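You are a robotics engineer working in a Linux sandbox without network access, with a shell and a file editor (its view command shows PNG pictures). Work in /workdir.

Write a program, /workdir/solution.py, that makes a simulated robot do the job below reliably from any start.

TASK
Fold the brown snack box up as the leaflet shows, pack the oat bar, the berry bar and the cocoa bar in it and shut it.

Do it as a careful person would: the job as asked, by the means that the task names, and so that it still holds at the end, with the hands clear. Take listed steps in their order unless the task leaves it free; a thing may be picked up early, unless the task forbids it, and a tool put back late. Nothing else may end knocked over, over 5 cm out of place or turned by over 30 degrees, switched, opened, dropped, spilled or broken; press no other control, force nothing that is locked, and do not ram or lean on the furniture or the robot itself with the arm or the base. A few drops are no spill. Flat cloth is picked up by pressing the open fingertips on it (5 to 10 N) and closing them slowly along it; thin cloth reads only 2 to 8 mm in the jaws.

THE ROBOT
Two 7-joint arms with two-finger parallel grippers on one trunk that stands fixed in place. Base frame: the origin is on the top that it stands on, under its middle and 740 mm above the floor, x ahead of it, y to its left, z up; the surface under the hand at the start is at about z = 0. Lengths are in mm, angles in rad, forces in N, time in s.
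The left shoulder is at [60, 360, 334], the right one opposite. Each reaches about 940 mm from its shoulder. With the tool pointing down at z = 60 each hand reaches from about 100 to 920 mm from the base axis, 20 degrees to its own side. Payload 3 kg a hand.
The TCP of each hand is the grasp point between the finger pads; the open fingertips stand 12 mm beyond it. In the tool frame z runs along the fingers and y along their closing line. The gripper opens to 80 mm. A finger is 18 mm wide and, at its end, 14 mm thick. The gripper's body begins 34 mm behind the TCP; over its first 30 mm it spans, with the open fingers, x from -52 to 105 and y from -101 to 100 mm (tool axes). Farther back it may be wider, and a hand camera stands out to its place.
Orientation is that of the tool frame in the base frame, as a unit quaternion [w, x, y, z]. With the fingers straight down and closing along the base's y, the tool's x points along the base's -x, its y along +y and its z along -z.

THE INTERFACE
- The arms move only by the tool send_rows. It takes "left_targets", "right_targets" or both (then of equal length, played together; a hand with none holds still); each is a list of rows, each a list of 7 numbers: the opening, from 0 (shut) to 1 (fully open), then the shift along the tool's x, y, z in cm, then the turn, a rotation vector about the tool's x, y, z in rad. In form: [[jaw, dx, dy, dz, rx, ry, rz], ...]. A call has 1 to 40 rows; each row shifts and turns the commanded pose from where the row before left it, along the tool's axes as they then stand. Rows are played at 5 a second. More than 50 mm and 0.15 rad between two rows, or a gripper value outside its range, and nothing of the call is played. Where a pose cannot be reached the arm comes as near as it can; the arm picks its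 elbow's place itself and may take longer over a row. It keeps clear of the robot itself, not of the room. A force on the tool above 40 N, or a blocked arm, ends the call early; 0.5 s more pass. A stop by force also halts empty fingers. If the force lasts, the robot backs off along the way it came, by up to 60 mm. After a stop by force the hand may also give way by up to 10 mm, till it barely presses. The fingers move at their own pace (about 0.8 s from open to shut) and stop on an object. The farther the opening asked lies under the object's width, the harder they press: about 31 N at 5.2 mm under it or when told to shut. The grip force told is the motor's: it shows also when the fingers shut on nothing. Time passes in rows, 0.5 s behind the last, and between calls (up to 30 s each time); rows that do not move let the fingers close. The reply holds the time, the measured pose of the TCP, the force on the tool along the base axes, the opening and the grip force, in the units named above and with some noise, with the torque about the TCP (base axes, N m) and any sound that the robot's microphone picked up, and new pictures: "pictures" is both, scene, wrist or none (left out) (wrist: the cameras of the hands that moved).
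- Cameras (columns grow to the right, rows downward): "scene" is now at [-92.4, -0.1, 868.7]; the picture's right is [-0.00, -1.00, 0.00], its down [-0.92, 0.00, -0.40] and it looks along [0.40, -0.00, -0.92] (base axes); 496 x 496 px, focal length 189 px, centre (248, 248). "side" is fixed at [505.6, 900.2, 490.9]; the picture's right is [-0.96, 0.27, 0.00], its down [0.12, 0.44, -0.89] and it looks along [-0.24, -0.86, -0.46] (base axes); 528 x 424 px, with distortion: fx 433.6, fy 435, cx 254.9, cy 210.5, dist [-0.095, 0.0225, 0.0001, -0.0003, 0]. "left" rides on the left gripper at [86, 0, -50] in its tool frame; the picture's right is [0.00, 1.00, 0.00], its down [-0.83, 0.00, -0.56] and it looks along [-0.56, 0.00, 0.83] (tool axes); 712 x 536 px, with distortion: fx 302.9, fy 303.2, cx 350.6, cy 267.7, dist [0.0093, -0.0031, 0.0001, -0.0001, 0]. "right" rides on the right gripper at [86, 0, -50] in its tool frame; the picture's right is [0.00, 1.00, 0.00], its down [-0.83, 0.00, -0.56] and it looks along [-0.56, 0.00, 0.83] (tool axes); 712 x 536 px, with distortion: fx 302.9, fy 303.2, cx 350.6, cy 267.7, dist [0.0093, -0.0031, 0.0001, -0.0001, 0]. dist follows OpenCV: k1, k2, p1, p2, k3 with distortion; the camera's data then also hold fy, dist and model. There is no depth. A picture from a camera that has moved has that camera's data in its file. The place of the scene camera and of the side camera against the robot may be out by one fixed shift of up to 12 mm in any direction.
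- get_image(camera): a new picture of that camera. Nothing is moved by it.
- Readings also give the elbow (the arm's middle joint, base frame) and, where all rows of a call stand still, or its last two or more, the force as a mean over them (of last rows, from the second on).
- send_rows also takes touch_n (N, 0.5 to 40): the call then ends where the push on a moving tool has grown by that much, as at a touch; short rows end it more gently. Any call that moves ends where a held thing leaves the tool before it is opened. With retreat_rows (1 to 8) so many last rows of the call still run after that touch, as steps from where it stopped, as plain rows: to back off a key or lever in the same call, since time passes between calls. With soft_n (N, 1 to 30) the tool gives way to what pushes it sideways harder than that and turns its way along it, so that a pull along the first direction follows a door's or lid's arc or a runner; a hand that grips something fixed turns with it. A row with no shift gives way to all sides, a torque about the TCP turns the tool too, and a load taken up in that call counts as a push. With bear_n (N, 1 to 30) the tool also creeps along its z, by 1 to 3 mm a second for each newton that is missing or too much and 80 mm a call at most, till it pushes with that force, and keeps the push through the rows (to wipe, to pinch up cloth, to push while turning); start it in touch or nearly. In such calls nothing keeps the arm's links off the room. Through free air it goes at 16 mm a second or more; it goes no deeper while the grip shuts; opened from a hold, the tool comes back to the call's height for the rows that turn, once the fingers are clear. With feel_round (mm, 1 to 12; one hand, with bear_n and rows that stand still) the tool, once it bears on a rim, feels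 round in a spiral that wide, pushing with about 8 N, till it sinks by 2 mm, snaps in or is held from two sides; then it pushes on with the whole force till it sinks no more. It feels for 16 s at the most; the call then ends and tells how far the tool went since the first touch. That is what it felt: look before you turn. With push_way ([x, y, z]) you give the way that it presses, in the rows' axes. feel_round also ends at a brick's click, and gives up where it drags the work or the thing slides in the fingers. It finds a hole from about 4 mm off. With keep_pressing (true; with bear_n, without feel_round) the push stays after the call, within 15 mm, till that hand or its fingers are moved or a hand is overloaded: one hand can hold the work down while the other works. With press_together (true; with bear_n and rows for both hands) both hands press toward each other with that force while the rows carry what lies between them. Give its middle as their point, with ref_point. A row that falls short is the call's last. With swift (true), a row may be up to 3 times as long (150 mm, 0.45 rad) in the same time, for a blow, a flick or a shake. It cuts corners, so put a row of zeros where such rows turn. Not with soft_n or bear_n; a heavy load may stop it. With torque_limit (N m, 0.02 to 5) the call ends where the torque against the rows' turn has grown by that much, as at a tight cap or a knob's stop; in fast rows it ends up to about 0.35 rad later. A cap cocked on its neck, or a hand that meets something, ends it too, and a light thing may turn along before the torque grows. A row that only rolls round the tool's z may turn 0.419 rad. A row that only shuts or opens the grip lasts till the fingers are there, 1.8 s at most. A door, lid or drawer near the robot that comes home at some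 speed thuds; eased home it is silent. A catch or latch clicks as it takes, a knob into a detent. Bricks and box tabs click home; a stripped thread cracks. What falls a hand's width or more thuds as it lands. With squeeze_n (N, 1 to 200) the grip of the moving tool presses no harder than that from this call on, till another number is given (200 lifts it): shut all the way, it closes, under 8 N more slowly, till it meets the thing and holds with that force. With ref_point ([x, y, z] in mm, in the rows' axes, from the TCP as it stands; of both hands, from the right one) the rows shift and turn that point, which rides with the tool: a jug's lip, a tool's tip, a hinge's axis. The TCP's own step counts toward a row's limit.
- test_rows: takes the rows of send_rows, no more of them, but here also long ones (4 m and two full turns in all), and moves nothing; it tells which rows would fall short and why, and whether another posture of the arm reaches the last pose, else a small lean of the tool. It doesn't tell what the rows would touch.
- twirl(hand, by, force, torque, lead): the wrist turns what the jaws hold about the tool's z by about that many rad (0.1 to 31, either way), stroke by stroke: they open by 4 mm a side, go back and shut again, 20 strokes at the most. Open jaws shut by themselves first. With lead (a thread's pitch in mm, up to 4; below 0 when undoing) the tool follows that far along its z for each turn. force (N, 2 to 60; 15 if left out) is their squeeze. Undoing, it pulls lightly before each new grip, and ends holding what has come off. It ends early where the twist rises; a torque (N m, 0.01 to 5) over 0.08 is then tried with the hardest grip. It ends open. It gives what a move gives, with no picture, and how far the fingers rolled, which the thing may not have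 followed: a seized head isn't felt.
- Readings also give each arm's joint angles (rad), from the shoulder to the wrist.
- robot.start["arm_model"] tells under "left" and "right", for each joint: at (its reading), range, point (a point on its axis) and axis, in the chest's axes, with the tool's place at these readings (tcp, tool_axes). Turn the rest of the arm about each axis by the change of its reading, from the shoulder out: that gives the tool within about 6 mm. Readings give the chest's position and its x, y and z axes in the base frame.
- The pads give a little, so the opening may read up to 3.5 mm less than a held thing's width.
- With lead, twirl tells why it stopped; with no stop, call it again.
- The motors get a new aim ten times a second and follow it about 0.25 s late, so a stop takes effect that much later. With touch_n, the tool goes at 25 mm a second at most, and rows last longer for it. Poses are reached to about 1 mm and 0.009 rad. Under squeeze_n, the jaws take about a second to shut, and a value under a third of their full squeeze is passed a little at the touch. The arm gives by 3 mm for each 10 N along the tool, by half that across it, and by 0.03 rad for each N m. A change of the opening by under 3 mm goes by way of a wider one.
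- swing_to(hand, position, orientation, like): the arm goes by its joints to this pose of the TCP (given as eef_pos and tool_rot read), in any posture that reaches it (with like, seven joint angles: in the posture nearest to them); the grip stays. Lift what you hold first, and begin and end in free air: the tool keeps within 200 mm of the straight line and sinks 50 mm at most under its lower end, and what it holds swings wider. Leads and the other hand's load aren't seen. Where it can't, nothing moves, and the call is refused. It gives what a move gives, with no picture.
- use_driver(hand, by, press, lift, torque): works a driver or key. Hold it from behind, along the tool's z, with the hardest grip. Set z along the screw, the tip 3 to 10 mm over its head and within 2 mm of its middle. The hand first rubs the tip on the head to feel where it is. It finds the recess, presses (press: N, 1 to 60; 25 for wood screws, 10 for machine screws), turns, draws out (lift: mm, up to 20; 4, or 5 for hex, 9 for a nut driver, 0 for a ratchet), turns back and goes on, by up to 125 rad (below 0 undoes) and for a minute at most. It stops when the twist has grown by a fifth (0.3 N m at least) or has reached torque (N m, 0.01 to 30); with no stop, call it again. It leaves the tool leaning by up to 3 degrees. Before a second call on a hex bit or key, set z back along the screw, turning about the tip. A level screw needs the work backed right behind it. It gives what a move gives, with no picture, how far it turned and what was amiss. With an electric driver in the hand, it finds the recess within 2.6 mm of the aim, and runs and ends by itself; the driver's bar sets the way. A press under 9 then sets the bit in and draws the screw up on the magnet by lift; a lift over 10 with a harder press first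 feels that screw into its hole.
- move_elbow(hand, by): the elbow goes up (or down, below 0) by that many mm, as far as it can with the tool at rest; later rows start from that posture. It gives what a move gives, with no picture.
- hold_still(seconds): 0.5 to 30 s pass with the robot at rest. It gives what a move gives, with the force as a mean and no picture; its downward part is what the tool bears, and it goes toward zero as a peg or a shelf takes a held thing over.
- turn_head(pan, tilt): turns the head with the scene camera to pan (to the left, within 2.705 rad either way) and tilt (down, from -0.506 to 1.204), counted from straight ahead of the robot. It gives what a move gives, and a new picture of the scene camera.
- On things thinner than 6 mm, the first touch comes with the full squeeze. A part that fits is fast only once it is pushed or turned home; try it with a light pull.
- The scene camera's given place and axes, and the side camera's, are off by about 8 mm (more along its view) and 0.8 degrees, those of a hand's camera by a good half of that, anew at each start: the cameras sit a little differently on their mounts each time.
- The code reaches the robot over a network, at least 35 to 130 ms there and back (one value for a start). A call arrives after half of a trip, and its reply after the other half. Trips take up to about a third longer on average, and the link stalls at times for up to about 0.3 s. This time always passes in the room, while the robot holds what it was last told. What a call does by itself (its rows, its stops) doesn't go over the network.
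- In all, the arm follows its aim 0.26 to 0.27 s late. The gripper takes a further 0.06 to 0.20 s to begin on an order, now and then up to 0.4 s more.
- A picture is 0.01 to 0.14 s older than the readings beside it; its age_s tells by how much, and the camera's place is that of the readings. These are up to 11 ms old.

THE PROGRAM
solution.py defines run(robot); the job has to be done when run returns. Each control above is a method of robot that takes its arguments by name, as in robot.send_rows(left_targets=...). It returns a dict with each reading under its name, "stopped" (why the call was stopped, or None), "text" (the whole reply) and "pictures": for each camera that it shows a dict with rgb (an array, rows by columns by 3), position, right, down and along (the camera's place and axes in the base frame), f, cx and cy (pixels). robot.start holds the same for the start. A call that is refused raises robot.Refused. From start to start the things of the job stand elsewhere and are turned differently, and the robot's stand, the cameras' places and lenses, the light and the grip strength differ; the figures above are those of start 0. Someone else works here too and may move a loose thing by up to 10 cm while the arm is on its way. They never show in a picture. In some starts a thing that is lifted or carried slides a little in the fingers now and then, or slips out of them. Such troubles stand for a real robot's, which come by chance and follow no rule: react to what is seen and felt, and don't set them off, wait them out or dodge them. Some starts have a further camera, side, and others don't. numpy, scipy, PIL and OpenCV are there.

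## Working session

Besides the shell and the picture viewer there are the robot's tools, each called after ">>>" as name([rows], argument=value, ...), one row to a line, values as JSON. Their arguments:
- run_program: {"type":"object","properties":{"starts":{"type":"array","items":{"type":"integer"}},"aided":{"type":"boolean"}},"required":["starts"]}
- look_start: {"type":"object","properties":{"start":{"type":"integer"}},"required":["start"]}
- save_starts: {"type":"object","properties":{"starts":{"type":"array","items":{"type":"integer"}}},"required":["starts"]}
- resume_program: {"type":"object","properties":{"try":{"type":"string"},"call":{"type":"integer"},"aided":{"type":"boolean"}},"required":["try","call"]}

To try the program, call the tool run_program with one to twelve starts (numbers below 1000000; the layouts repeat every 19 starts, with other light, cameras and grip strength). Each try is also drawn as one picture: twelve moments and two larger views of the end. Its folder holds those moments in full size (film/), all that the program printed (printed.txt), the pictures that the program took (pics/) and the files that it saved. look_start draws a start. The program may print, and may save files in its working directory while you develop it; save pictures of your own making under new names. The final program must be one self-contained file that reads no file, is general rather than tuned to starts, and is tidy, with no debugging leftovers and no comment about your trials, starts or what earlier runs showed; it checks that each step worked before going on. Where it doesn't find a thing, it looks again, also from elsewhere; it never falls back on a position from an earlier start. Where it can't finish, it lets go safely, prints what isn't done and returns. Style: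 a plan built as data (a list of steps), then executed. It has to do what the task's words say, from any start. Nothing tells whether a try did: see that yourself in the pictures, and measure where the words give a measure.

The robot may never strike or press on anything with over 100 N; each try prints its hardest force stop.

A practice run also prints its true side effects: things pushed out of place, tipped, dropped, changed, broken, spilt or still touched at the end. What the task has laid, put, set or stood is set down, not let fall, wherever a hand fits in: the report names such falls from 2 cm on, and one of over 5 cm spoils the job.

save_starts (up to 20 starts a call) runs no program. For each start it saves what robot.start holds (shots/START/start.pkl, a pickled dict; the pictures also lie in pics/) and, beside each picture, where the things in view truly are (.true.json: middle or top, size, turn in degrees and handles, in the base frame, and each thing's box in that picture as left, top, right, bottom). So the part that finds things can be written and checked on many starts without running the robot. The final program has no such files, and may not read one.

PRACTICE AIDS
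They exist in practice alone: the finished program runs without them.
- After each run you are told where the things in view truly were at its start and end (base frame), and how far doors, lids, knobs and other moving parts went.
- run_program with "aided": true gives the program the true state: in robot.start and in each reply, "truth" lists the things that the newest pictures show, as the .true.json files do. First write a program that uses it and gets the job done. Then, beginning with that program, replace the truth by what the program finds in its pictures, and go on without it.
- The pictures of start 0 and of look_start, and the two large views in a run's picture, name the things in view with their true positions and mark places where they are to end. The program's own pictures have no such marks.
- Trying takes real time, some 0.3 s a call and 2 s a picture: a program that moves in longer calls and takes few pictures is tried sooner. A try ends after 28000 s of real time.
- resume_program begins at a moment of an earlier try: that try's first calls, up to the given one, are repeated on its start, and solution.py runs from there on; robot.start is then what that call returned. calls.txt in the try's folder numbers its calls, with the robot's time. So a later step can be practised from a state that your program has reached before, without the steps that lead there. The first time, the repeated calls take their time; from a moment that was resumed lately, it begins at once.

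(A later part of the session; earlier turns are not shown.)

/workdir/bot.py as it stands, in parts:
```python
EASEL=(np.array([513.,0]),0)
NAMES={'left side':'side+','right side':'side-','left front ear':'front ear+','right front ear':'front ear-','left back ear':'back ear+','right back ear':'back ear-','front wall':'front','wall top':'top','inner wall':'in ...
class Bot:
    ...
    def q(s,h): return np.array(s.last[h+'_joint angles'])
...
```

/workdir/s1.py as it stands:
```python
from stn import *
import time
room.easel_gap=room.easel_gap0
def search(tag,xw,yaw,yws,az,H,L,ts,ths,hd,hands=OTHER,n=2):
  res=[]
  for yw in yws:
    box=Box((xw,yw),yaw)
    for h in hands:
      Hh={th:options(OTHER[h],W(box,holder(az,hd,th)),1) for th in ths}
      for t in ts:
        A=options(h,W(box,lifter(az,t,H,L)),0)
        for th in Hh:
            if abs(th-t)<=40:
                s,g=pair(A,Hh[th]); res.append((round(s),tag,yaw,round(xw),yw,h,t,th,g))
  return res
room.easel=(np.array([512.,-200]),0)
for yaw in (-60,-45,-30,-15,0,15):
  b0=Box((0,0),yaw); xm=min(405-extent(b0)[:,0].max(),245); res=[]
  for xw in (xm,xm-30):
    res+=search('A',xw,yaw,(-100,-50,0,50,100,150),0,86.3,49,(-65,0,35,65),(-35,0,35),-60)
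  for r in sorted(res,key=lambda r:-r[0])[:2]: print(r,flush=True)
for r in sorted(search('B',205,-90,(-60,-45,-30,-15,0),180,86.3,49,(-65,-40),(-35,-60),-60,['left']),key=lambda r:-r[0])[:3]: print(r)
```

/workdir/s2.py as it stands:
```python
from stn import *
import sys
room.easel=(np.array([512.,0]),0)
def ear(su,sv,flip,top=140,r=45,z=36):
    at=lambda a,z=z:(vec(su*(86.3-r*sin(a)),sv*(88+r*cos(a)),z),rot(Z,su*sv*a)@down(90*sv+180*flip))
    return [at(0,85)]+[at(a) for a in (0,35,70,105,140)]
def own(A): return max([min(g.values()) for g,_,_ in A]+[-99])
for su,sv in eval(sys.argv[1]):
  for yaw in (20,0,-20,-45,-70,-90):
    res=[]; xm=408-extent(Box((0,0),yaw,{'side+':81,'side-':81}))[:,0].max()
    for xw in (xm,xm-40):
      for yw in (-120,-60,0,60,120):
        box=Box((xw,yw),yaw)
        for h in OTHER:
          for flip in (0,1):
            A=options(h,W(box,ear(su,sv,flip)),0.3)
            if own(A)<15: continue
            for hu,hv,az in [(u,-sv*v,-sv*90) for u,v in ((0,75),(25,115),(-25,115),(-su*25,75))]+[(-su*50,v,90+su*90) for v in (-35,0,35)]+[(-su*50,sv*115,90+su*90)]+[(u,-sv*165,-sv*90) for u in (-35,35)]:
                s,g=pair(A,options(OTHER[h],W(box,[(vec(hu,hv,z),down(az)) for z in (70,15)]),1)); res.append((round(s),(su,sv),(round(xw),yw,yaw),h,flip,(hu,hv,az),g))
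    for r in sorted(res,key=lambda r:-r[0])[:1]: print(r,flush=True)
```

View /workdir/pics/tables.png

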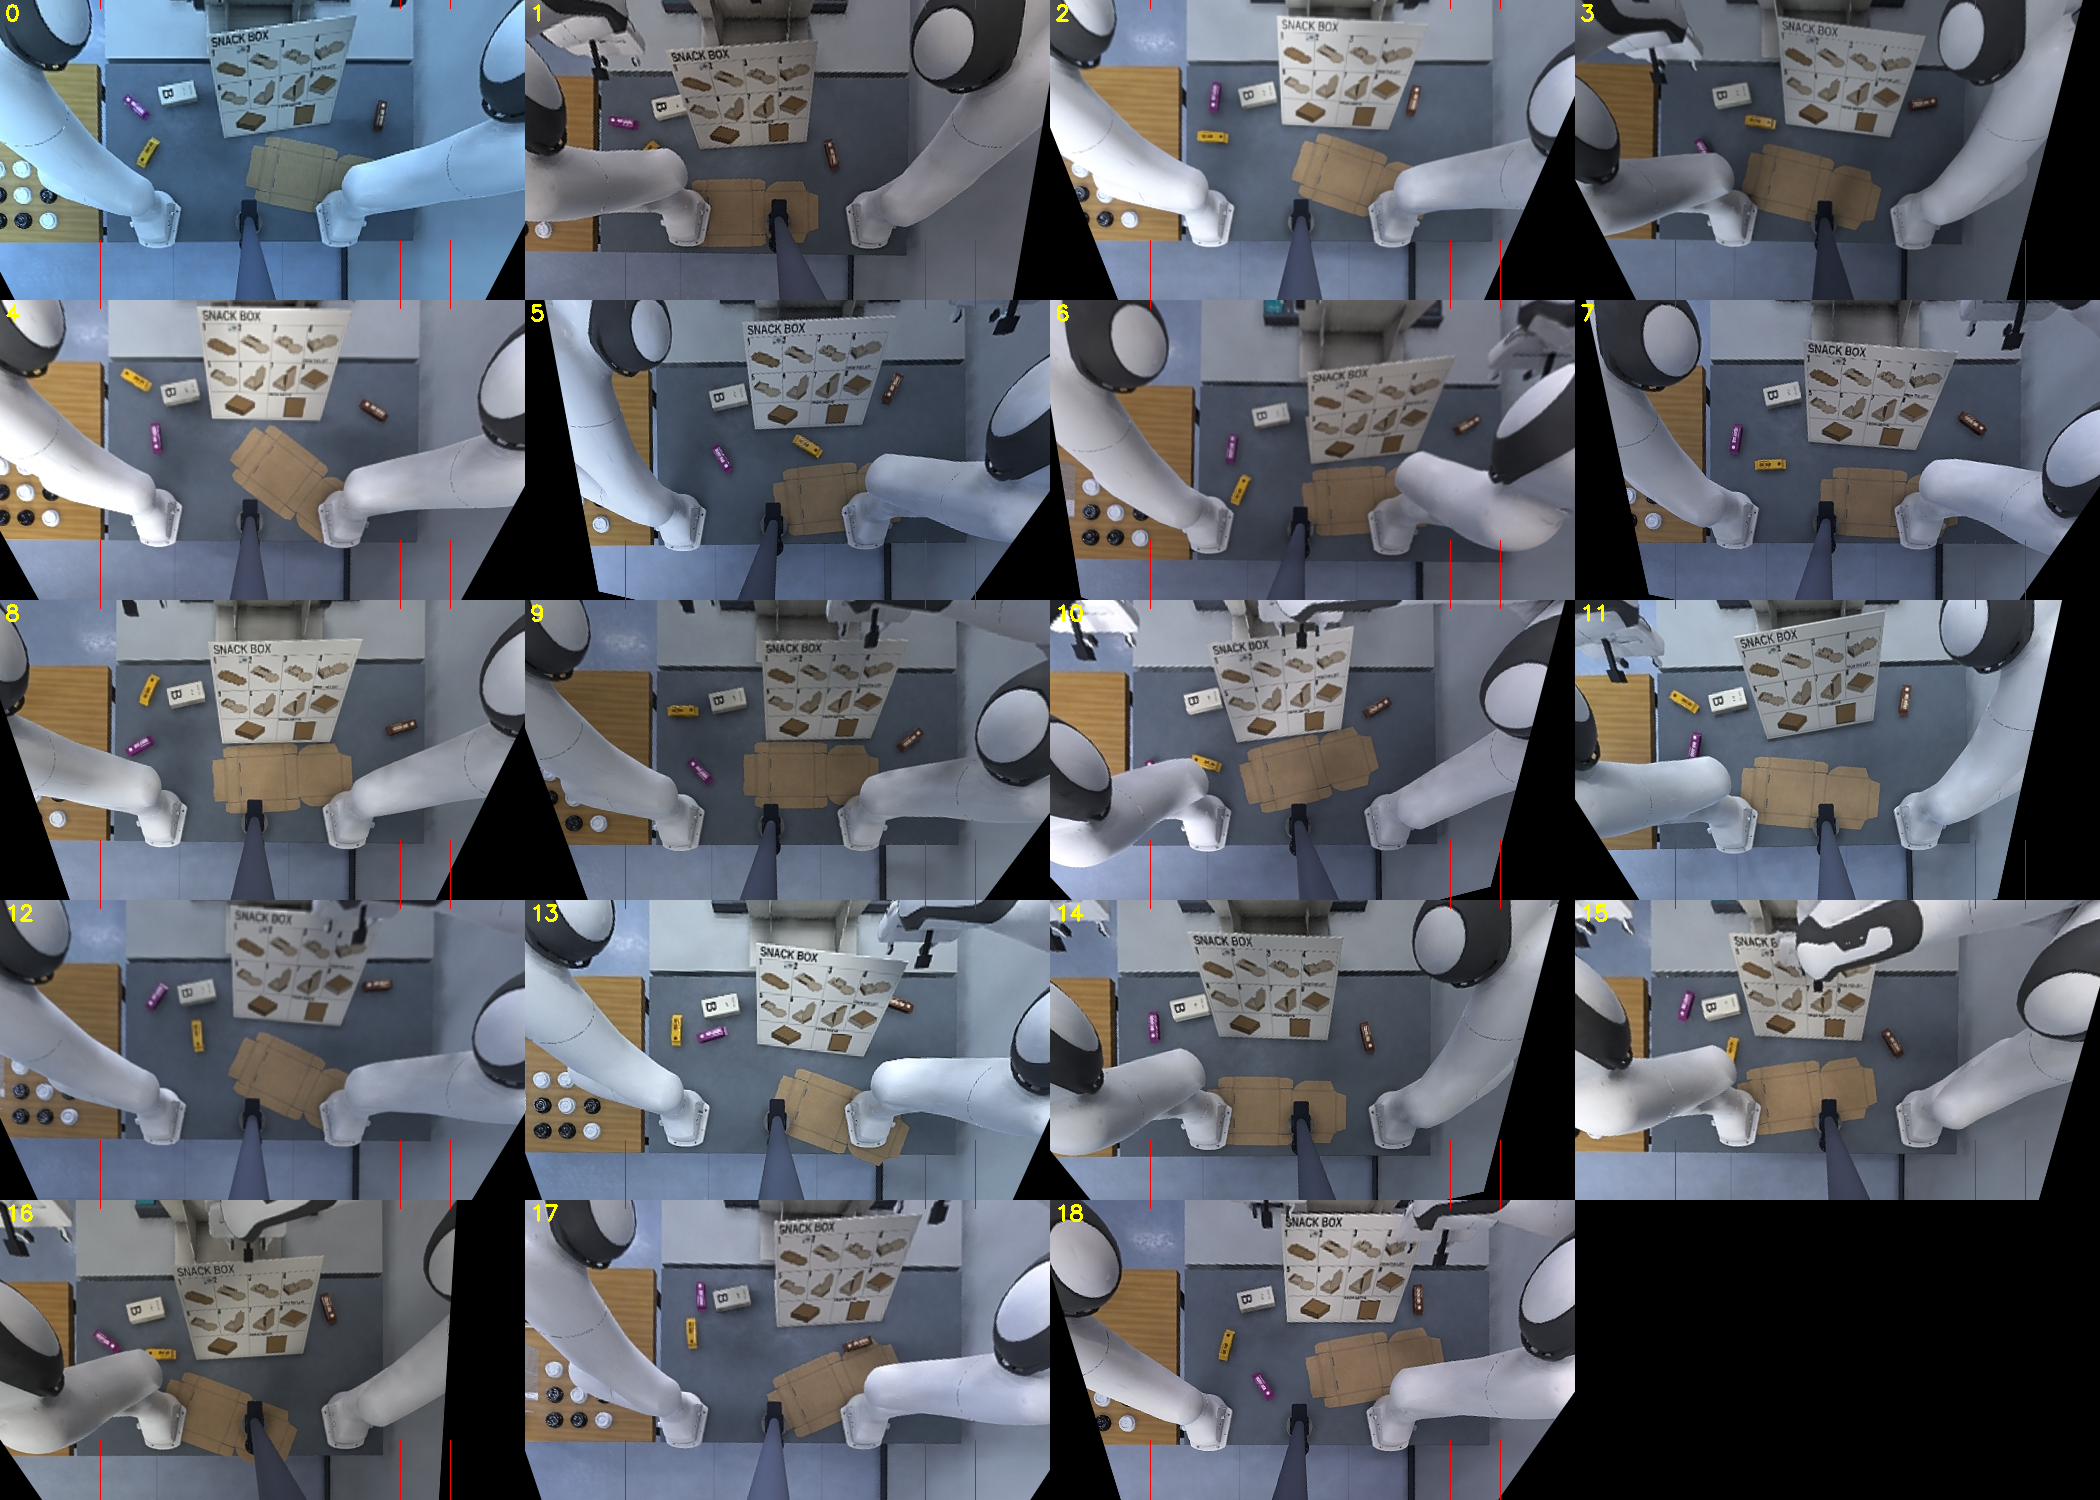

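```bash
cd /workdir; mkdir -p old; cp core.py bot.py ops.py stn.py s1.py s2.py old/; cat > core.py <<'E'
import math
from collections import namedtuple

import cv2
import numpy as np
from scipy.spatial.transform import Rotation

X, Y, Z = np.eye(3)
OTHER = {'left': 'right', 'right': 'left'}


class Trouble(Exception):
    """A step cannot be carried out."""


# ---------------------------------------------------------------- geometry

def vec(*parts):
    return np.array(parts, float)


def norm(v):
    return np.linalg.norm(v, axis=-1)


def sin(deg):
    return math.sin(math.radians(deg))


def cos(deg):
    return math.cos(math.radians(deg))


def wrap(deg, period=360):
    return (deg + period / 2) % period - period / 2


def rot(axis, deg):
    x, y, z = axis
    K = np.array([[0, -z, y], [z, 0, -x], [-y, x, 0]])
    return np.eye(3) + sin(deg) * K + (1 - cos(deg)) * K @ K


def rotvec(R):
    return Rotation.from_matrix(R).as_rotvec()


def heading(deg):
    return vec(cos(deg), sin(deg), 0)


def down(azimuth, lean=0, roll=0):
    """Fingers down, the camera toward azimuth; lean > 0 tips the wrist to the camera's side."""
    return rot(Z, azimuth) @ rot(Y, lean) @ rot(X, roll) @ np.diag([1., -1, -1])


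def between(a, b, step, turn=0.14):
    """Evenly spaced poses after a, up to and including b."""
    rv = rotvec(a[1].T @ b[1])
    n = max(1, math.ceil(max(norm(b[0] - a[0]) / step, norm(rv) / turn)))
    return [(a[0] + (b[0] - a[0]) * k / n, a[1] @ Rotation.from_rotvec(rv * k / n).as_matrix())
            for k in range(1, n + 1)]


# ---------------------------------------------------------------- the arms

DH = [(0, 334, 0), (0, 0, -90), (0, 316, 90), (82.5, 0, 90), (-82.5, 384, -90), (0, 0, 90), (88, 0, 90)]
SIGN = {'right': vec(1, 1, 1, -1, 1, -1, 1), 'left': vec(-1, 1, -1, -1, -1, -1, -1)}
ZERO = vec(0, 0, 0, 0, 0, math.pi, 0)
LIMITS = np.array([[-2.862, 2.862], [-1.728, 1.728], [-2.862, 2.862], [0.105, 3.037],
                   [-2.862, 2.862], [-0.576, 3.124], [-3.648, 2.077]])
BASE = {'left': vec(60, 360, 0), 'right': vec(60, -360, 0)}
TOOL = np.array([[-1, 0, 0, 0], [0, -1, 0, 0], [0, 0, 1, 207], [0, 0, 0, 1.]])
HAND, FINGER = 8, 9
# Spheres that cover an arm: link, centre in the link's frame, radius.
SPHERES = np.array(
    [(0, 0, 0, 20, 75), (0, 0, 0, 80, 65), (0, 0, 0, 140, 58), (0, -70, 30, 25, 55), (0, -70, -30, 25, 55),
     (1, 0, -75, 0, 56), (1, 0, -30, 0, 60), (1, 0, -25, -70, 58), (1, 0, 0, -130, 60),
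     (2, 0, 0, 30, 58), (2, 0, 0, 75, 56), (2, 0, -70, 25, 58), (2, 0, -130, 0, 58), (2, 0, -180, 0, 56),
     (3, 0, 0, -100, 58), (3, 25, 15, -55, 56), (3, 82, 58, 0, 54), (3, 82, 25, 0, 55),
     (4, 0, 0, 25, 55), (4, 0, 0, 58, 54), (4, -55, 50, 15, 56), (4, -82, 100, 0, 57),
     (5, 0, 35, 0, 50), (5, 0, 82, 0, 49), (5, 0, 0, -230, 56), (5, 0, 35, -180, 52), (5, 0, 72, -135, 34),
     (5, 0, 85, -95, 32), (5, 0, 88, -55, 38),
     (6, 0, 0, 5, 50), (6, 45, 0, 0, 50), (6, 88, 38, 0, 45), (6, 88, -10, 0, 46),
     (7, 0, 0, 70, 46), (7, 0, 55, 85, 28), (7, 0, -55, 85, 28)]
    + [(HAND, 0, y, z, r) for y in range(-80, 81, 20) for z, r in ((-55, 23), (-85, 28))]
    + [(HAND, -35, 0, -54, 21), (HAND, -35, 0, -70, 21), (HAND, 45, 0, -88, 14), (HAND, 66, 0, -78, 12),
       (HAND, 88, 0, -66, 23)]
    + [(FINGER, 0, s * y, z, r) for s in (1, -1) for y, z, r in ((8, 3, 10), (10, -18, 13))], float)
LINK, RADIUS = SPHERES[:, 0].astype(int), SPHERES[:, 4]
MAST = np.array([(0, 0, 15, 48), (0, 0, 55, 40), (50, 10, 90, 18), (50, -10, 90, 18)]
                + [(x, 0, 90, 28) for x in (20, -20, -60, -100)]
                + [(-6 - 0.195 * (z - 100), 0, z, 21) for z in range(110, 860, 20)], float)


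def frames(hand, Q):
    """Frames of the base, the seven links and the tool for each row of joint angles."""
    angles = SIGN[hand] * Q + ZERO
    c, s = np.cos(angles), np.sin(angles)
    F = np.zeros((len(Q), 9, 4, 4))
    F[:, 0] = np.eye(4)
    F[:, 0, :3, 3] = BASE[hand]
    for j, (a, d, twist) in enumerate(DH):
        ca, sa = round(cos(twist)), round(sin(twist))
        T = np.zeros((len(Q), 4, 4))
        T[:, 0, 0], T[:, 0, 1] = c[:, j], -s[:, j]
        T[:, 1, 0], T[:, 1, 1] = s[:, j] * ca, c[:, j] * ca
        T[:, 2, 0], T[:, 2, 1] = s[:, j] * sa, c[:, j] * sa
        T[:, :, 2:] = [[0, a], [-sa, -sa * d], [ca, ca * d], [0, 1]]
        F[:, j + 1] = F[:, j] @ T
    F[:, 8] = F[:, 7] @ TOOL
    return F


def tool_pose(hand, q):
    T = frames(hand, q[None])[0, 8]
    return T[:3, 3], T[:3, :3]


def solve(hand, P, R, Q, pull=0):
    """Joint angles near Q for the poses P, R, and which of them were reached."""
    rest, Q = Q, Q.copy()
    todo = np.arange(len(Q))
    for k in range(pull + 14):
        F = frames(hand, Q[todo])
        miss = np.c_[(P[todo] - F[:, 8, :3, 3]) / 300, rotvec(R[todo] @ F[:, 8, :3, :3].transpose(0, 2, 1))]
        if k >= pull:
            off = np.abs(miss).max(1) > 1e-3
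            todo, F, miss = todo[off], F[off], miss[off]
            if not len(todo):
                break
        axes = F[:, 1:8, :3, 2] * SIGN[hand][:, None]
        Jt = np.concatenate([np.cross(axes, (F[:, 8:, :3, 3] - F[:, 1:8, :3, 3]) / 300), axes], 2)
        J = Jt.transpose(0, 2, 1)
        drift = (0.7 * (k < pull) * (rest[todo] - Q[todo]))[..., None]
        step = (drift + Jt @ np.linalg.solve(J @ Jt + 1e-5 * np.eye(6), miss[..., None] - J @ drift))[..., 0]
        Q[todo] += step * np.minimum(1, 0.5 / (np.abs(step).max(1, keepdims=True) + 1e-9))
    reached = np.ones(len(Q), bool)
    reached[todo] = False
    return Q, reached


def usual_posture(hand, P, R, swivel):
    wrist, sign = P - R[:, :, 2] * 207 - BASE[hand], SIGN[hand][0]
    bearing = np.arctan2(wrist[:, 1], wrist[:, 0])
    roll = math.pi - sign * (np.arctan2(-R[:, 0, 1], R[:, 1, 1]) + math.pi - bearing)
    one = np.ones(len(P))
    return np.c_[sign * bearing - 1.2 * swivel, 0.1 - 0.3 * np.abs(swivel) * one, 1.2 * swivel * one, 2.5 * one,
                 0.6 * swivel * one, 0.6 * one, (roll + 3.927) % (2 * math.pi) - 3.927]


def joint_room(Q):
    return np.minimum(Q - LIMITS[:, 0], LIMITS[:, 1] - Q).min(-1)


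def spheres(hand, Q, jaw):
    centres = SPHERES[:, 1:4].copy()
    if hand == 'left':
        centres[np.isin(LINK, (1, 3, 5)), 1] *= -1
        centres[np.isin(LINK, (2, 4, 6)), 2] *= -1
    centres[LINK == FINGER, 1] += np.sign(centres[LINK == FINGER, 1]) * 40 * jaw
    F = frames(hand, Q)[:, np.minimum(LINK, HAND)]
    return (F[..., :3, :3] @ centres[..., None])[..., 0] + F[..., :3, 3]


def distances(A, B):
    squares = (A * A).sum(-1)[..., None] + (B * B).sum(-1)[..., None, :] - 2 * A @ np.swapaxes(B, -1, -2)
    return np.sqrt(np.maximum(squares, 0))


def arms_apart(A, B):
    """Gap between two arms' spheres; hands are known better than links and may come closer."""
    sure = 15 * np.outer(LINK >= HAND, LINK >= HAND)
    return (distances(A, B) - (RADIUS[:, None] + RADIUS - sure)).min((-1, -2))


# ---------------------------------------------------------------- the box

def both_sides(name, parent, hinge, outward, outline):
    return {name + tag: (parent.replace('*', tag), (s * hinge[0], hinge[1]), (s * outward[0], outward[1]),
                         [(s * u, v) for u, v in outline][::s]) for tag, s in (('+', 1), ('-', -1))}


def symmetric(half):
    return half + [(-u, v) for u, v in half[::-1]]


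# Panels of the flat blank in the box's frame (u across, v toward the front wall):
# parent, a point on the crease, direction away from the parent, outline.
PANELS = {
    'floor': (None, (0, 0), (0, 0), symmetric([(86.3, -91.5), (86.3, 91.5)])),
    **both_sides('side', 'floor', (86.3, 0), (1, 0), [(86.3, -89), (135.3, -89), (135.3, 89), (86.3, 89)]),
    **both_sides('front ear', 'side*', (112, 88), (0, 1),
                 [(90.5, 89), (133, 89), (133, 129.5), (123, 149.5), (90.5, 149.5)]),
    **both_sides('back ear', 'side*', (112, -88), (0, -1),
                 [(91.5, -89), (91.5, -143.5), (123, -143.5), (133, -123.5), (133, -89)]),
    'front': ('floor', (0, 91.5), (0, 1), symmetric([(88.5, 91.5), (88.5, 138.5)])),
    'top': ('front', (0, 138.5), (0, 1), symmetric([(86, 138.5), (86, 145.6)])),
    'inner': ('top', (0, 145.6), (0, 1), symmetric([(84.5, 145.6), (82, 192.5)])),
    'back': ('floor', (0, -91.5), (0, -1), symmetric([(88.5, -139), (88.5, -91.5)])),
    'lid': ('back', (0, -139), (0, -1), symmetric([(84, -312), (84, -139)])),
    'flap': ('lid', (0, -312), (0, -1), symmetric([(67, -353), (78, -312)])),
    **both_sides('wing', 'lid', (82, -225), (1, 0),
                 [(84, -306), (123, -291), (123, -187), (106, -159), (92, -147), (84, -145)])}
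CARD = 3.0


class Box:
    """Where the box lies and how far each crease is folded (degrees)."""

    def __init__(self, xy=(0, 0), yaw=0, angles=None):
        self.xy, self.yaw = vec(*xy[:2]), yaw
        self.angles = {**{name: 0.0 for name in PANELS if name != 'floor'}, **(angles or {})}

    def moved(self, xy, yaw):
        return Box(xy, yaw, self.angles)

    def folded(self, angles):
        return Box(self.xy, self.yaw, {**self.angles, **angles})

    @property
    def R(self):
        return rot(Z, self.yaw)

    def at(self, *p):
        return np.r_[self.xy, 0] + self.R @ vec(*p)

    def local(self, p):
        return (p - np.r_[self.xy, 0]) @ self.R

    def pose(self, p, R):
        return self.at(*p), self.R @ R

    def placements(self):
        """For each panel the turn and shift that take its flat outline to where it is."""
        placed = {'floor': (self.R, np.r_[self.xy, 0])}
        for name, (parent, hinge, outward, _) in PANELS.items():
            if parent:
                R0, t0 = placed[parent]
                R, pivot = rot((outward[1], -outward[0], 0), self.angles[name]), vec(*hinge, CARD / 2)
                placed[name] = (R0 @ R, t0 + R0 @ (pivot - R @ pivot))
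        return placed

    def blocks(self):
        blocks = []
        for name, (R, t) in self.placements().items():
            outline = np.array(PANELS[name][3])
            low, high = outline.min(0), outline.max(0)
            blocks.append((R, t + R @ vec(*(low + high) / 2, CARD / 2), vec(*(high - low) / 2, CARD / 2)))
        return blocks


# ---------------------------------------------------------------- planning

def block_gap(P, radii, blocks):
    gap = np.full(P.shape[:-2], 999.0)
    for R, centre, half in blocks:
        d = np.abs((P - centre) @ R) - half
        gap = np.minimum(gap, (norm(np.maximum(d, 0)) + np.minimum(d.max(-1), 0) - radii).min(-1))
    return gap


def easel_gap(P, radii, xy, yaw):
    L = (P - np.r_[xy, 0]) @ rot(Z, yaw)
    faces = np.maximum(-0.879 * (L[..., 0] + 96.5) + 0.477 * L[..., 2], 0.986 * (L[..., 0] - 96.5) + 0.166 * L[..., 2])
    section, end = np.maximum(faces, L[..., 2] - 265), np.abs(L[..., 1]) - 210
    outside = np.hypot(np.maximum(section, 0), np.maximum(end, 0))
    return (outside + np.minimum(np.maximum(section, end), 0) - radii).min(-1)


# One hand's way through some poses, as wished and as the arm would take it.
Way = namedtuple('Way', 'hand jaw poses cost detail', defaults=(0, None))
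Track = namedtuple('Track', 'way Q spheres room cost')


class Room:
    """What the arms have to keep clear of."""

    def __init__(self):
        self.box, self.easel, self.things = Box(), None, {}
        self.wall, self.ahead = -555, 610

    def gaps(self, hand, Q, jaw, fingers=True):
        P = spheres(hand, Q, jaw)
        moving, outer = LINK >= 2, (LINK >= 5) & (fingers | (LINK < FINGER))
        M, O = P[:, moving], P[:, outer]
        gaps = {
            'joints': joint_room(Q) * 200,
            'mast': (distances(M, MAST[:, :3]) - RADIUS[moving, None] - MAST[:, 3]).min((1, 2)),
            'itself': (distances(O, P[:, LINK <= 1]) - RADIUS[outer, None] - RADIUS[LINK <= 1]).min((1, 2)),
            'wall': (M[..., 1] - RADIUS[moving]).min(1) - self.wall,
            'ahead': (np.maximum(self.ahead - O[..., 0] + 0.3 * O[..., 2], O[..., 2] - 280) - RADIUS[outer]).min(1),
            'table': (O[..., 2] - RADIUS[outer]).min(1) + 10,
            'box': block_gap(O, RADIUS[outer], self.box.blocks()) + 10,
            'things': block_gap(O, RADIUS[outer], self.things.values()) + 10}
        if self.easel:
            gaps['easel'] = easel_gap(M, RADIUS[moving], *self.easel)
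        return P, gaps

    def tracks(self, ways, ignore=(), swivels=(0, 0.35, -0.35, 0.7, -0.7)):
        """All postures that take the ways, best first."""
        found = []
        for hand, jaw, count in sorted({(w.hand, w.jaw, len(w.poses)) for w in ways}):
            group = [w for w in ways if (w.hand, w.jaw, len(w.poses)) == (hand, jaw, count)]
            index, swivel = np.repeat(np.arange(len(group)), len(swivels)), np.tile(swivels, len(group))
            P, R = (np.array([[pose[i] for pose in w.poses] for w in group]) for i in (0, 1))
            Q = usual_posture(hand, P[index, 0], R[index, 0], swivel)
            room, history = np.full(len(Q), 999.0), []
            for k in range(count):
                if not len(Q):
                    break
                Q, reached = solve(hand, P[index, k], R[index, k], Q, pull=0 if k else 8)
                S, gaps = self.gaps(hand, Q, jaw, fingers=False)
                room = np.min([room] + [g for name, g in gaps.items() if name not in ignore], 0)
                keep = reached & (room > 0)
                history = [(q[keep], s[keep]) for q, s in history + [(Q, S)]]
                Q, room, index, swivel = Q[keep], room[keep], index[keep], swivel[keep]
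            found += [Track(group[index[i]], np.array([q[i] for q, _ in history]), np.array([s[i] for _, s in history]),
                            room[i], group[index[i]].cost + 4 * abs(swivel[i])) for i in range(len(Q))]
        return sorted(found, key=lambda t: -merit(t.room, t.cost))


AMPLE = 35


def merit(room, cost):
    return np.minimum(room, AMPLE) - cost


def best_pair(workers, holders, extra=lambda worker, holder: 0, together=False):
    """The tracks for two hands that leave the most room, and that room."""
    best = (-999, None, None, -999)
    for worker in workers:
        mates = [(t, worker.cost + t.cost + extra(worker.way, t.way)) for t in holders if t.way.hand != worker.way.hand]
        mates = [(t, cost) for t, cost in mates if merit(min(worker.room, t.room), cost) > best[0]]
        if not mates:
            continue
        cost, room = vec(*(c for _, c in mates)), vec(*(min(t.room, worker.room) for t, _ in mates))
        alive = np.arange(len(mates))
        for k in range(len(worker.spheres))[::-1]:
            if len(alive):
                others = np.array([mates[i][0].spheres[k if together else -1] for i in alive])
                room[alive] = np.minimum(room[alive], arms_apart(worker.spheres[k], others))
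                alive = alive[merit(room[alive], cost[alive]) > best[0]]
        if len(alive):
            i = alive[np.argmax(merit(room[alive], cost[alive]))]
            best = (merit(room[i], cost[i]), worker, mates[i][0], room[i])
    return best[1:]
E
cat > stn.py <<'E'
from core import *
import time,sys
def mkroom(box,ey=None):
    r=Room(); r.box=box; r.easel=(vec(512,0 if ey is None else ey),0)
    return r
import core
_eg=core.easel_gap
def wide(P,radii,xy,yaw): return _eg(P*[1,0,1],radii,xy,yaw) if xy[1]==0 else _eg(P,radii,xy,yaw)
core.easel_gap=wide
def lifters(box,az,H,L,ts,top=136):
    out=[]; n,s=heading(az),heading(az+90)
    for t in ts:
      for flip in (0,1):
        R=rot(Z,az)@rot(Y,-1.5)@rot(X,4)@down(180*flip); face=vec(8.7 if flip else -8.7,0,12.2)
        poses=[box.pose(n*d+s*t+Z*z-R@face,R) for d,z in ((H+L+6,70),(H+L+6,1),(H+(L-8)*cos(top),30))]
        out+=[Way(h,0,poses,abs(t)/20+flip*3,(t,flip)) for h in OTHER]
    return out
def holders(box,spots,azs=range(0,360,45),leans=(0,-15,-30)):
    out=[]
    for u,v in spots:
        for az in azs:
            for lean in leans:
                R=down(az,lean); out+=[Way(h,1,[box.pose(vec(u,v,z)-R[:,2]*12,R) for z in (70,3)],abs(lean)/10,(u,v,az,lean)) for h in OTHER]
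    return out
def why(room,t): 
    g=room.gaps(t.way.hand,t.Q,t.way.jaw,False)[1]; return {k:round(v.min()) for k,v in g.items() if v.min()<30}
def extent(box): return np.vstack([np.c_[np.array(PANELS[n][3]),np.zeros(len(PANELS[n][3]))]@R.T+t for n,(R,t) in box.placements().items()])
def side(box,s,ey=None):
    room=mkroom(box,ey); az=90-90*s
    W=room.tracks(lifters(box,az,86.3,49,(-65,-35,0,35,65)),ignore=('box',))
    Hh=room.tracks(holders(box,[(-s*d,v) for d in (30,60) for v in (-45,0,45)],azs=(az,az+180,az+30,az-30,az+150,az+210)))
    w,h,r=best_pair(W,Hh,lambda w,h:max(0,abs(w.detail[0]*s-h.detail[1])-25)/3)
    return (round(r),w.way.hand,w.way.detail,why(room,w),h.way.detail,why(room,h)) if w else None
if __name__=='__main__':
  for yaw in (0,-20,-45,-65,-90):
    xm=408-extent(Box((0,0),yaw))[:,0].max()
    for s in (1,-1):
      for xw in (xm,xm-50)[:1+(s>0)]:
        for yw in (-120,-50,50,120):
            t=time.time(); r=side(Box((xw,yw),yaw,{'side+':81*(s<0)}),s)
            if r and r[0]>10: print(yaw,s,round(xw),yw,r,round(time.time()-t,1),flush=True)
E
OMP_NUM_THREADS=1 python3 stn.py
```

```text
0 1 223 -120 (20, 'right', (0, 1), {'joints': 29, 'easel': 20}, (-60, 45, 0, -15), {}) 1.6
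0 1 223 -50 (20, 'right', (-35, 1), {'easel': 20}, (-30, 0, 0, -30), {'mast': 26, 'box': 29}) 1.7
0 1 223 50 (19, 'right', (-35, 1), {'easel': 20}, (-60, 0, 0, -15), {'joints': 30}) 1.7
0 1 223 120 (20, 'left', (0, 1), {'easel': 20}, (-30, -45, 0, -30), {'box': 29}) 1.6
0 -1 273 -120 (14, 'left', (-35, 0), {'mast': 21}, (30, 0, 360, 0), {'joints': 28, 'box': 26}) 1.6
-20 1 239 -120 (17, 'right', (0, 1), {'joints': 19, 'easel': 17}, (-60, 45, 0, -15), {}) 1.6
-20 1 239 -50 (21, 'right', (-35, 1), {'joints': 30, 'easel': 27}, (-30, 0, 0, -30), {'box': 29}) 1.7
-20 1 239 50 (23, 'right', (-35, 1), {'easel': 27}, (-60, 0, 30, -30), {'mast': 23, 'box': 29}) 1.5
-20 1 239 120 (14, 'right', (-65, 1), {}, (-60, -45, 30, -30), {'joints': 17, 'mast': 25, 'box': 29}) 1.4
-20 1 189 -120 (11, 'right', (35, 0), {'joints': 18, 'easel': 11}, (-60, 45, 30, 0), {}) 1.8
-20 1 189 -50 (15, 'right', (0, 0), {'easel': 22}, (-60, 0, 30, 0), {'mast': 15}) 1.7
-20 1 189 50 (17, 'right', (0, 0), {'easel': 22}, (-60, 0, 30, -15), {'joints': 17, 'mast': 21}) 1.5
-20 1 189 120 (14, 'left', (0, 0), {'easel': 22}, (-60, 0, 30, -15), {'mast': 14}) 1.9
-45 1 214 -50 (28, 'right', (35, 0), {'easel': 28}, (-60, 45, 180, 0), {}) 2.1
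-45 1 214 50 (27, 'right', (-35, 0), {}, (-30, 0, 30, -30), {'joints': 29, 'mast': 29, 'box': 29}) 1.5
-45 1 214 120 (12, 'left', (35, 0), {'easel': 28}, (-60, 0, 30, -30), {'mast': 12, 'box': 29}) 2.8
-45 1 164 -50 (12, 'right', (35, 0), {'joints': 12}, (-60, 45, 30, 0), {}) 1.4
-45 -1 214 -120 (11, 'left', (-65, 0), {'joints': 28, 'mast': 11}, (60, 45, 360, 0), {'joints': 17, 'box': 25}) 1.0
-65 1 199 -120 (11, 'left', (35, 0), {}, (-30, -45, 30, -30), {'joints': 12, 'mast': 13, 'box': 29}) 2.3
-65 1 199 -50 (15, 'right', (65, 0), {'joints': 15}, (-60, 45, 180, 0), {}) 2.0
-65 1 199 50 (23, 'right', (0, 0), {'joints': 23}, (-30, 45, 30, -30), {'box': 29}) 1.9
-65 1 149 50 (14, 'right', (35, 0), {'joints': 25}, (-30, 45, 30, -30), {'joints': 17, 'mast': 18, 'box': 29}) 1.3
-65 1 149 120 (13, 'left', (65, 0), {}, (-60, 0, 30, -30), {'mast': 13, 'box': 29}) 1.6
-90 1 216 -50 (28, 'left', (-35, 1), {}, (-60, 45, -30, -30), {'box': 29}) 2.1
-90 1 216 50 (27, 'right', (65, 0), {'joints': 27}, (-60, 45, -30, -30), {'box': 29}) 2.0
-90 -1 216 -50 (15, 'left', (-35, 0), {'joints': 24}, (60, 45, 360, 0), {'joints': 15, 'box': 25}) 1.3
```

```bash
cd /workdir; cat > s3.py <<'E'
from stn import *
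def sideB(box):
    room=mkroom(box); az=180
    W=room.tracks(lifters(box,az,86.3,49,(-65,-35,0,35,65)),ignore=('box',))
    if not W: return
    Hh=room.tracks(holders(box,[(u,v) for u in (0,30,60) for v in (-60,-30,0,30,60)]+[(u,v) for u in (30,60) for v in (-110,110)],azs=(0,180,20,-20,160,200),leans=(0,-10,-20,-30)))
    w,h,r=best_pair(W,Hh,lambda w,h:max(0,abs(-w.detail[0]-h.detail[1])-25)/3)
    return (round(r),w.way.hand,w.way.detail,why(room,w),h.way.detail,why(room,h)) if w else None
if sys.argv[1]=='B':
  for yaw in (15,0,-20,-45,-70,-90,-110,-135):
    xm=408-extent(Box((0,0),yaw,{'side+':81}))[:,0].max()
    for yw in (-160,-120,-80,-40,0,60,120):
        r=sideB(Box((xm,yw),yaw,{'side+':81}))
        if r and r[0]>12: print(yaw,round(xm),yw,r,flush=True)
else:
  for yaw in (30,24,14,8,-10,-37):
    xm=408-extent(Box((0,0),yaw))[:,0].max()
    for xw in (min(xm,235),min(xm,235)-25):
      for yw in (-150,-100,-50,0,50,100,150):
        r=side(Box((xw,yw),yaw),1)
        if r and r[0]>12: print(yaw,round(xw),yw,r,flush=True)
E
export OMP_NUM_THREADS=1; python3 s3.py B > /tmp/b.txt & python3 s3.py A > /tmp/a.txt; wait; cat /tmp/b.txt; echo; cut -c1-150 /tmp/a.txt
```

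```text
0 285 -160 (17, 'left', (0, 0), {}, (60, -60, 0, -10), {'joints': 22, 'easel': 20})
0 285 -80 (20, 'left', (0, 0), {'mast': 24}, (30, -60, -20, 0), {'joints': 25, 'box': 23})
0 285 -40 (19, 'left', (65, 0), {'mast': 30}, (30, -110, -20, 0), {'joints': 21, 'box': 25})
-20 265 -160 (13, 'left', (0, 0), {'mast': 23}, (60, 0, 0, 0), {'joints': 13, 'box': 25, 'easel': 26})
-20 265 -80 (17, 'left', (-65, 0), {'joints': 23, 'mast': 19}, (60, 30, 0, 0), {'box': 25, 'easel': 17})
-20 265 -40 (15, 'left', (-35, 0), {'joints': 15, 'mast': 21}, (60, 30, 0, 0), {'box': 25, 'easel': 17})
-45 214 -160 (25, 'left', (-65, 0), {'mast': 26}, (60, 110, 0, 0), {'box': 25})
-70 199 -160 (14, 'left', (-65, 0), {}, (60, 110, 0, 0), {'joints': 14, 'box': 25, 'easel': 26})
-70 199 -120 (25, 'left', (-65, 0), {}, (60, 110, 0, 0), {'joints': 29, 'box': 25, 'easel': 26})
-70 199 -80 (17, 'left', (-65, 0), {'joints': 17}, (60, 60, 0, 0), {'joints': 18, 'box': 25})
-90 216 -120 (15, 'left', (-65, 0), {}, (60, 110, -20, 0), {'joints': 15, 'box': 16, 'easel': 23})
-90 216 -80 (19, 'left', (-65, 0), {}, (60, 110, 0, 0), {'joints': 30, 'box': 25, 'easel': 19})
-90 216 -40 (25, 'left', (-65, 0), {}, (60, 60, 0, 0), {'joints': 25, 'box': 25})
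-90 216 0 (14, 'left', (-65, 0), {'joints': 14}, (60, 60, 0, 0), {'box': 25})
-110 199 -40 (14, 'left', (-35, 0), {}, (30, 0, 0, 0), {'joints': 14, 'mast': 25, 'box': 26})
-110 199 0 (22, 'left', (-35, 0), {'joints': 25}, (60, 60, 0, 0), {'joints': 22, 'box': 25})
-110 199 60 (18, 'left', (-65, 0), {'joints': 18, 'easel': 29}, (60, 60, 0, 0), {'box': 25})
-135 214 0 (20, 'left', (0, 0), {}, (60, 0, 0, 0), {'joints': 25, 'mast': 20, 'box': 25})
-135 214 60 (25, 'left', (0, 0), {'joints': 26}, (60, 0, 0, 0), {'mast': 28, 'box': 25})
-135 214 120 (18, 'left', (-35, 0), {'joints': 26, 'easel': 18}, (60, 60, 0, 0), {'box': 25})

30 156 150 (16, 'left', (-65, 0), {'joints': 17}, (-60, -45, 30, -15), {'mast': 18})
24 177 0 (20, 'left', (-35, 0), {'easel': 21}, (-60, -45, -30, -15), {'joints': 20, 'mast': 25})
24 177 50 (17, 'left', (-35, 0), {'easel': 22}, (-60, -45, -30, 0), {'mast': 17})
24 177 100 (19, 'left', (0, 0), {'joints': 21}, (-60, 0, 30, 0), {'mast': 22})
24 177 150 (18, 'left', (-35, 0), {'joints': 19, 'easel': 21}, (-60, -45, 150, 0), {'mast': 22})
24 152 150 (16, 'left', (-65, 0), {'joints': 28}, (-60, -45, 30, 0), {'mast': 16})
14 218 -150 (20, 'right', (0, 1), {'joints': 20, 'easel': 28}, (-30, 45, 0, -30), {'mast': 23, 'box': 29})
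14 218 -100 (19, 'right', (-35, 1), {'joints': 30, 'easel': 20}, (-30, 0, 0, -30), {'mast': 19, 'box': 29})
14 218 -50 (20, 'right', (-35, 1), {'easel': 20}, (-30, 0, 0, -30), {'mast': 22, 'box': 29})
14 218 0 (17, 'left', (0, 1), {'easel': 28}, (-60, -45, 0, -15), {'joints': 28})
14 218 50 (24, 'left', (0, 1), {'easel': 28}, (-60, 45, 0, -15), {})
14 218 100 (24, 'left', (0, 1), {'easel': 28}, (-60, 45, 0, -15), {'mast': 29})
14 218 150 (24, 'left', (0, 1), {'joints': 27, 'easel': 28}, (-60, 45, 0, -15), {})
14 193 -150 (15, 'right', (35, 0), {'joints': 23, 'easel': 17}, (-30, 0, -30, -30), {'mast': 28, 'box': 29})
14 193 -100 (14, 'left', (65, 0), {'easel': 23}, (-60, 45, -30, -15), {'joints': 17, 'mast': 14})
14 193 -50 (15, 'left', (35, 0), {'easel': 16}, (-60, 0, -30, -15), {'joints': 22, 'mast': 15})
14 193 0 (13, 'left', (35, 0), {'easel': 16}, (-60, 0, -30, 0), {'mast': 13})
14 193 50 (16, 'left', (35, 0), {'easel': 16}, (-60, 0, -30, 0), {'mast': 23})
14 193 100 (16, 'left', (35, 0), {'joints': 17, 'easel': 16}, (-60, 45, 30, -15), {'mast': 21})
14 193 150 (21, 'left', (-35, 1), {'joints': 28}, (-30, 0, 0, -30), {'box': 29})
8 235 -150 (14, 'right', (35, 1), {'easel': 14}, (-60, 0, -30, -30), {'mast': 29, 'box': 29})
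8 235 -100 (14, 'left', (35, 1), {'easel': 14}, (-60, 0, -30, -30), {'joints': 19, 'box': 29})
8 210 -150 (18, 'right', (35, 1), {'joints': 28}, (-60, 0, -30, -30), {'mast': 25, 'box': 29})
8 210 -100 (20, 'right', (-35, 1), {'joints': 23, 'easel': 28}, (-30, 0, 0, -30), {'mast': 20, 'box': 29})
8 210 -50 (19, 'right', (-35, 1), {'easel': 28}, (-60, 0, 0, -15), {'mast': 19})
8 210 0 (18, 'left', (0, 1), {}, (-60, -45, 0, -15), {'joints': 27, 'mast': 26})
8 210 50 (21, 'right', (0, 1), {}, (-30, 45, 0, -30), {'joints': 21, 'mast': 27, 'box': 29})
8 210 100 (18, 'left', (0, 1), {}, (-60, -45, 0, -15), {'mast': 23})
8 210 150 (26, 'left', (-35, 1), {'easel': 28}, (-60, 0, 30, -30), {'box': 29})
-10 235 -150 (14, 'right', (-65, 1), {'joints': 19, 'easel': 22}, (-60, -45, 30, -30), {'mast': 23, 'box': 29})
-10 235 -100 (18, 'right', (-35, 1), {'joints': 21, 'easel': 18}, (-60, 0, 0, -15), {})
-10 235 -50 (18, 'right', (-35, 1), {'easel': 18}, (-60, 0, 0, -15), {})
-10 235 0 (18, 'right', (-35, 1), {'easel': 18}, (-60, 0, 0, -15), {})
-10 235 50 (17, 'right', (-35, 1), {'easel': 18}, (-60, 0, 0, -15), {'joints': 28})
-10 235 100 (17, 'right', (-35, 1), {'easel': 18}, (-60, 0, 30, -30), {'joints': 17, 'box': 29})
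-10 235 150 (18, 'left', (-35, 1), {'easel': 18}, (-60, 0, 30, -30), {'box': 29})
-10 210 -150 (17, 'right', (35, 1), {'joints': 17, 'easel': 29}, (-60, 0, -30, -30), {'box': 29})
-10 210 -100 (23, 'right', (0, 1), {'joints': 28}, (-60, 45, 0, -15), {'mast': 23})
-10 210 -50 (18, 'right', (0, 1), {}, (-60, 45, 0, -15), {'mast': 18})
-10 210 0 (24, 'right', (0, 1), {}, (-60, 45, 0, -15), {'joints': 27, 'mast': 25})
-10 210 50 (17, 'right', (-35, 1), {}, (-60, 0, 0, -15), {'joints': 23, 'mast': 17})
-10 210 100 (16, 'right', (-35, 1), {}, (-60, 0, 30, -30), {'joints': 16, 'mast': 23, 'itself': 30, 'box': 29})
-10 210 150 (23, 'left', (-35, 1), {}, (-60, 0, 30, -30), {'mast': 23, 'box': 29})
-37 220 -50 (21, 'right', (0, 0), {'joints': 28, 'easel': 25}, (-60, 0, 30, 0), {})
-37 220 0 (25, 'right', (0, 0), {'easel': 25}, (-60, 0, 180, 0), {'joints': 28})
-37 220 50 (27, 'right', (-35, 0), {}, (-30, 0, 30, -30), {'box': 29})
-37 220 100 (14, 'right', (-65, 0), {}, (-30, -45, 30, -30), {'joints': 20, 'mast': 14, 'box': 29})
-37 195 -150 (13, 'right', (65, 0), {'joints': 18, 'easel': 13}, (-60, 45, -30, 0), {})
-37 195 -100 (18, 'right', (35, 0), {'joints': 18, 'easel': 29}, (-60, 45, 30, 0), {})
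-37 195 -50 (29, 'right', (35, 0), {'easel': 29}, (-60, 45, 180, 0), {})
-37 195 0 (21, 'right', (0, 0), {}, (-60, 0, 30, 0), {'joints': 24})
-37 195 50 (21, 'right', (0, 0), {}, (-30, 45, 0, -30), {'joints': 21, 'box': 29})
-37 195 100 (13, 'left', (65, 0), {'easel': 13}, (-60, 45, 30, -30), {'mast': 13, 'box': 29})
-37 195 150 (13, 'left', (35, 0), {'easel': 29}, (-30, 45, 30, -30), {'mast': 14, 'box': 29})
```

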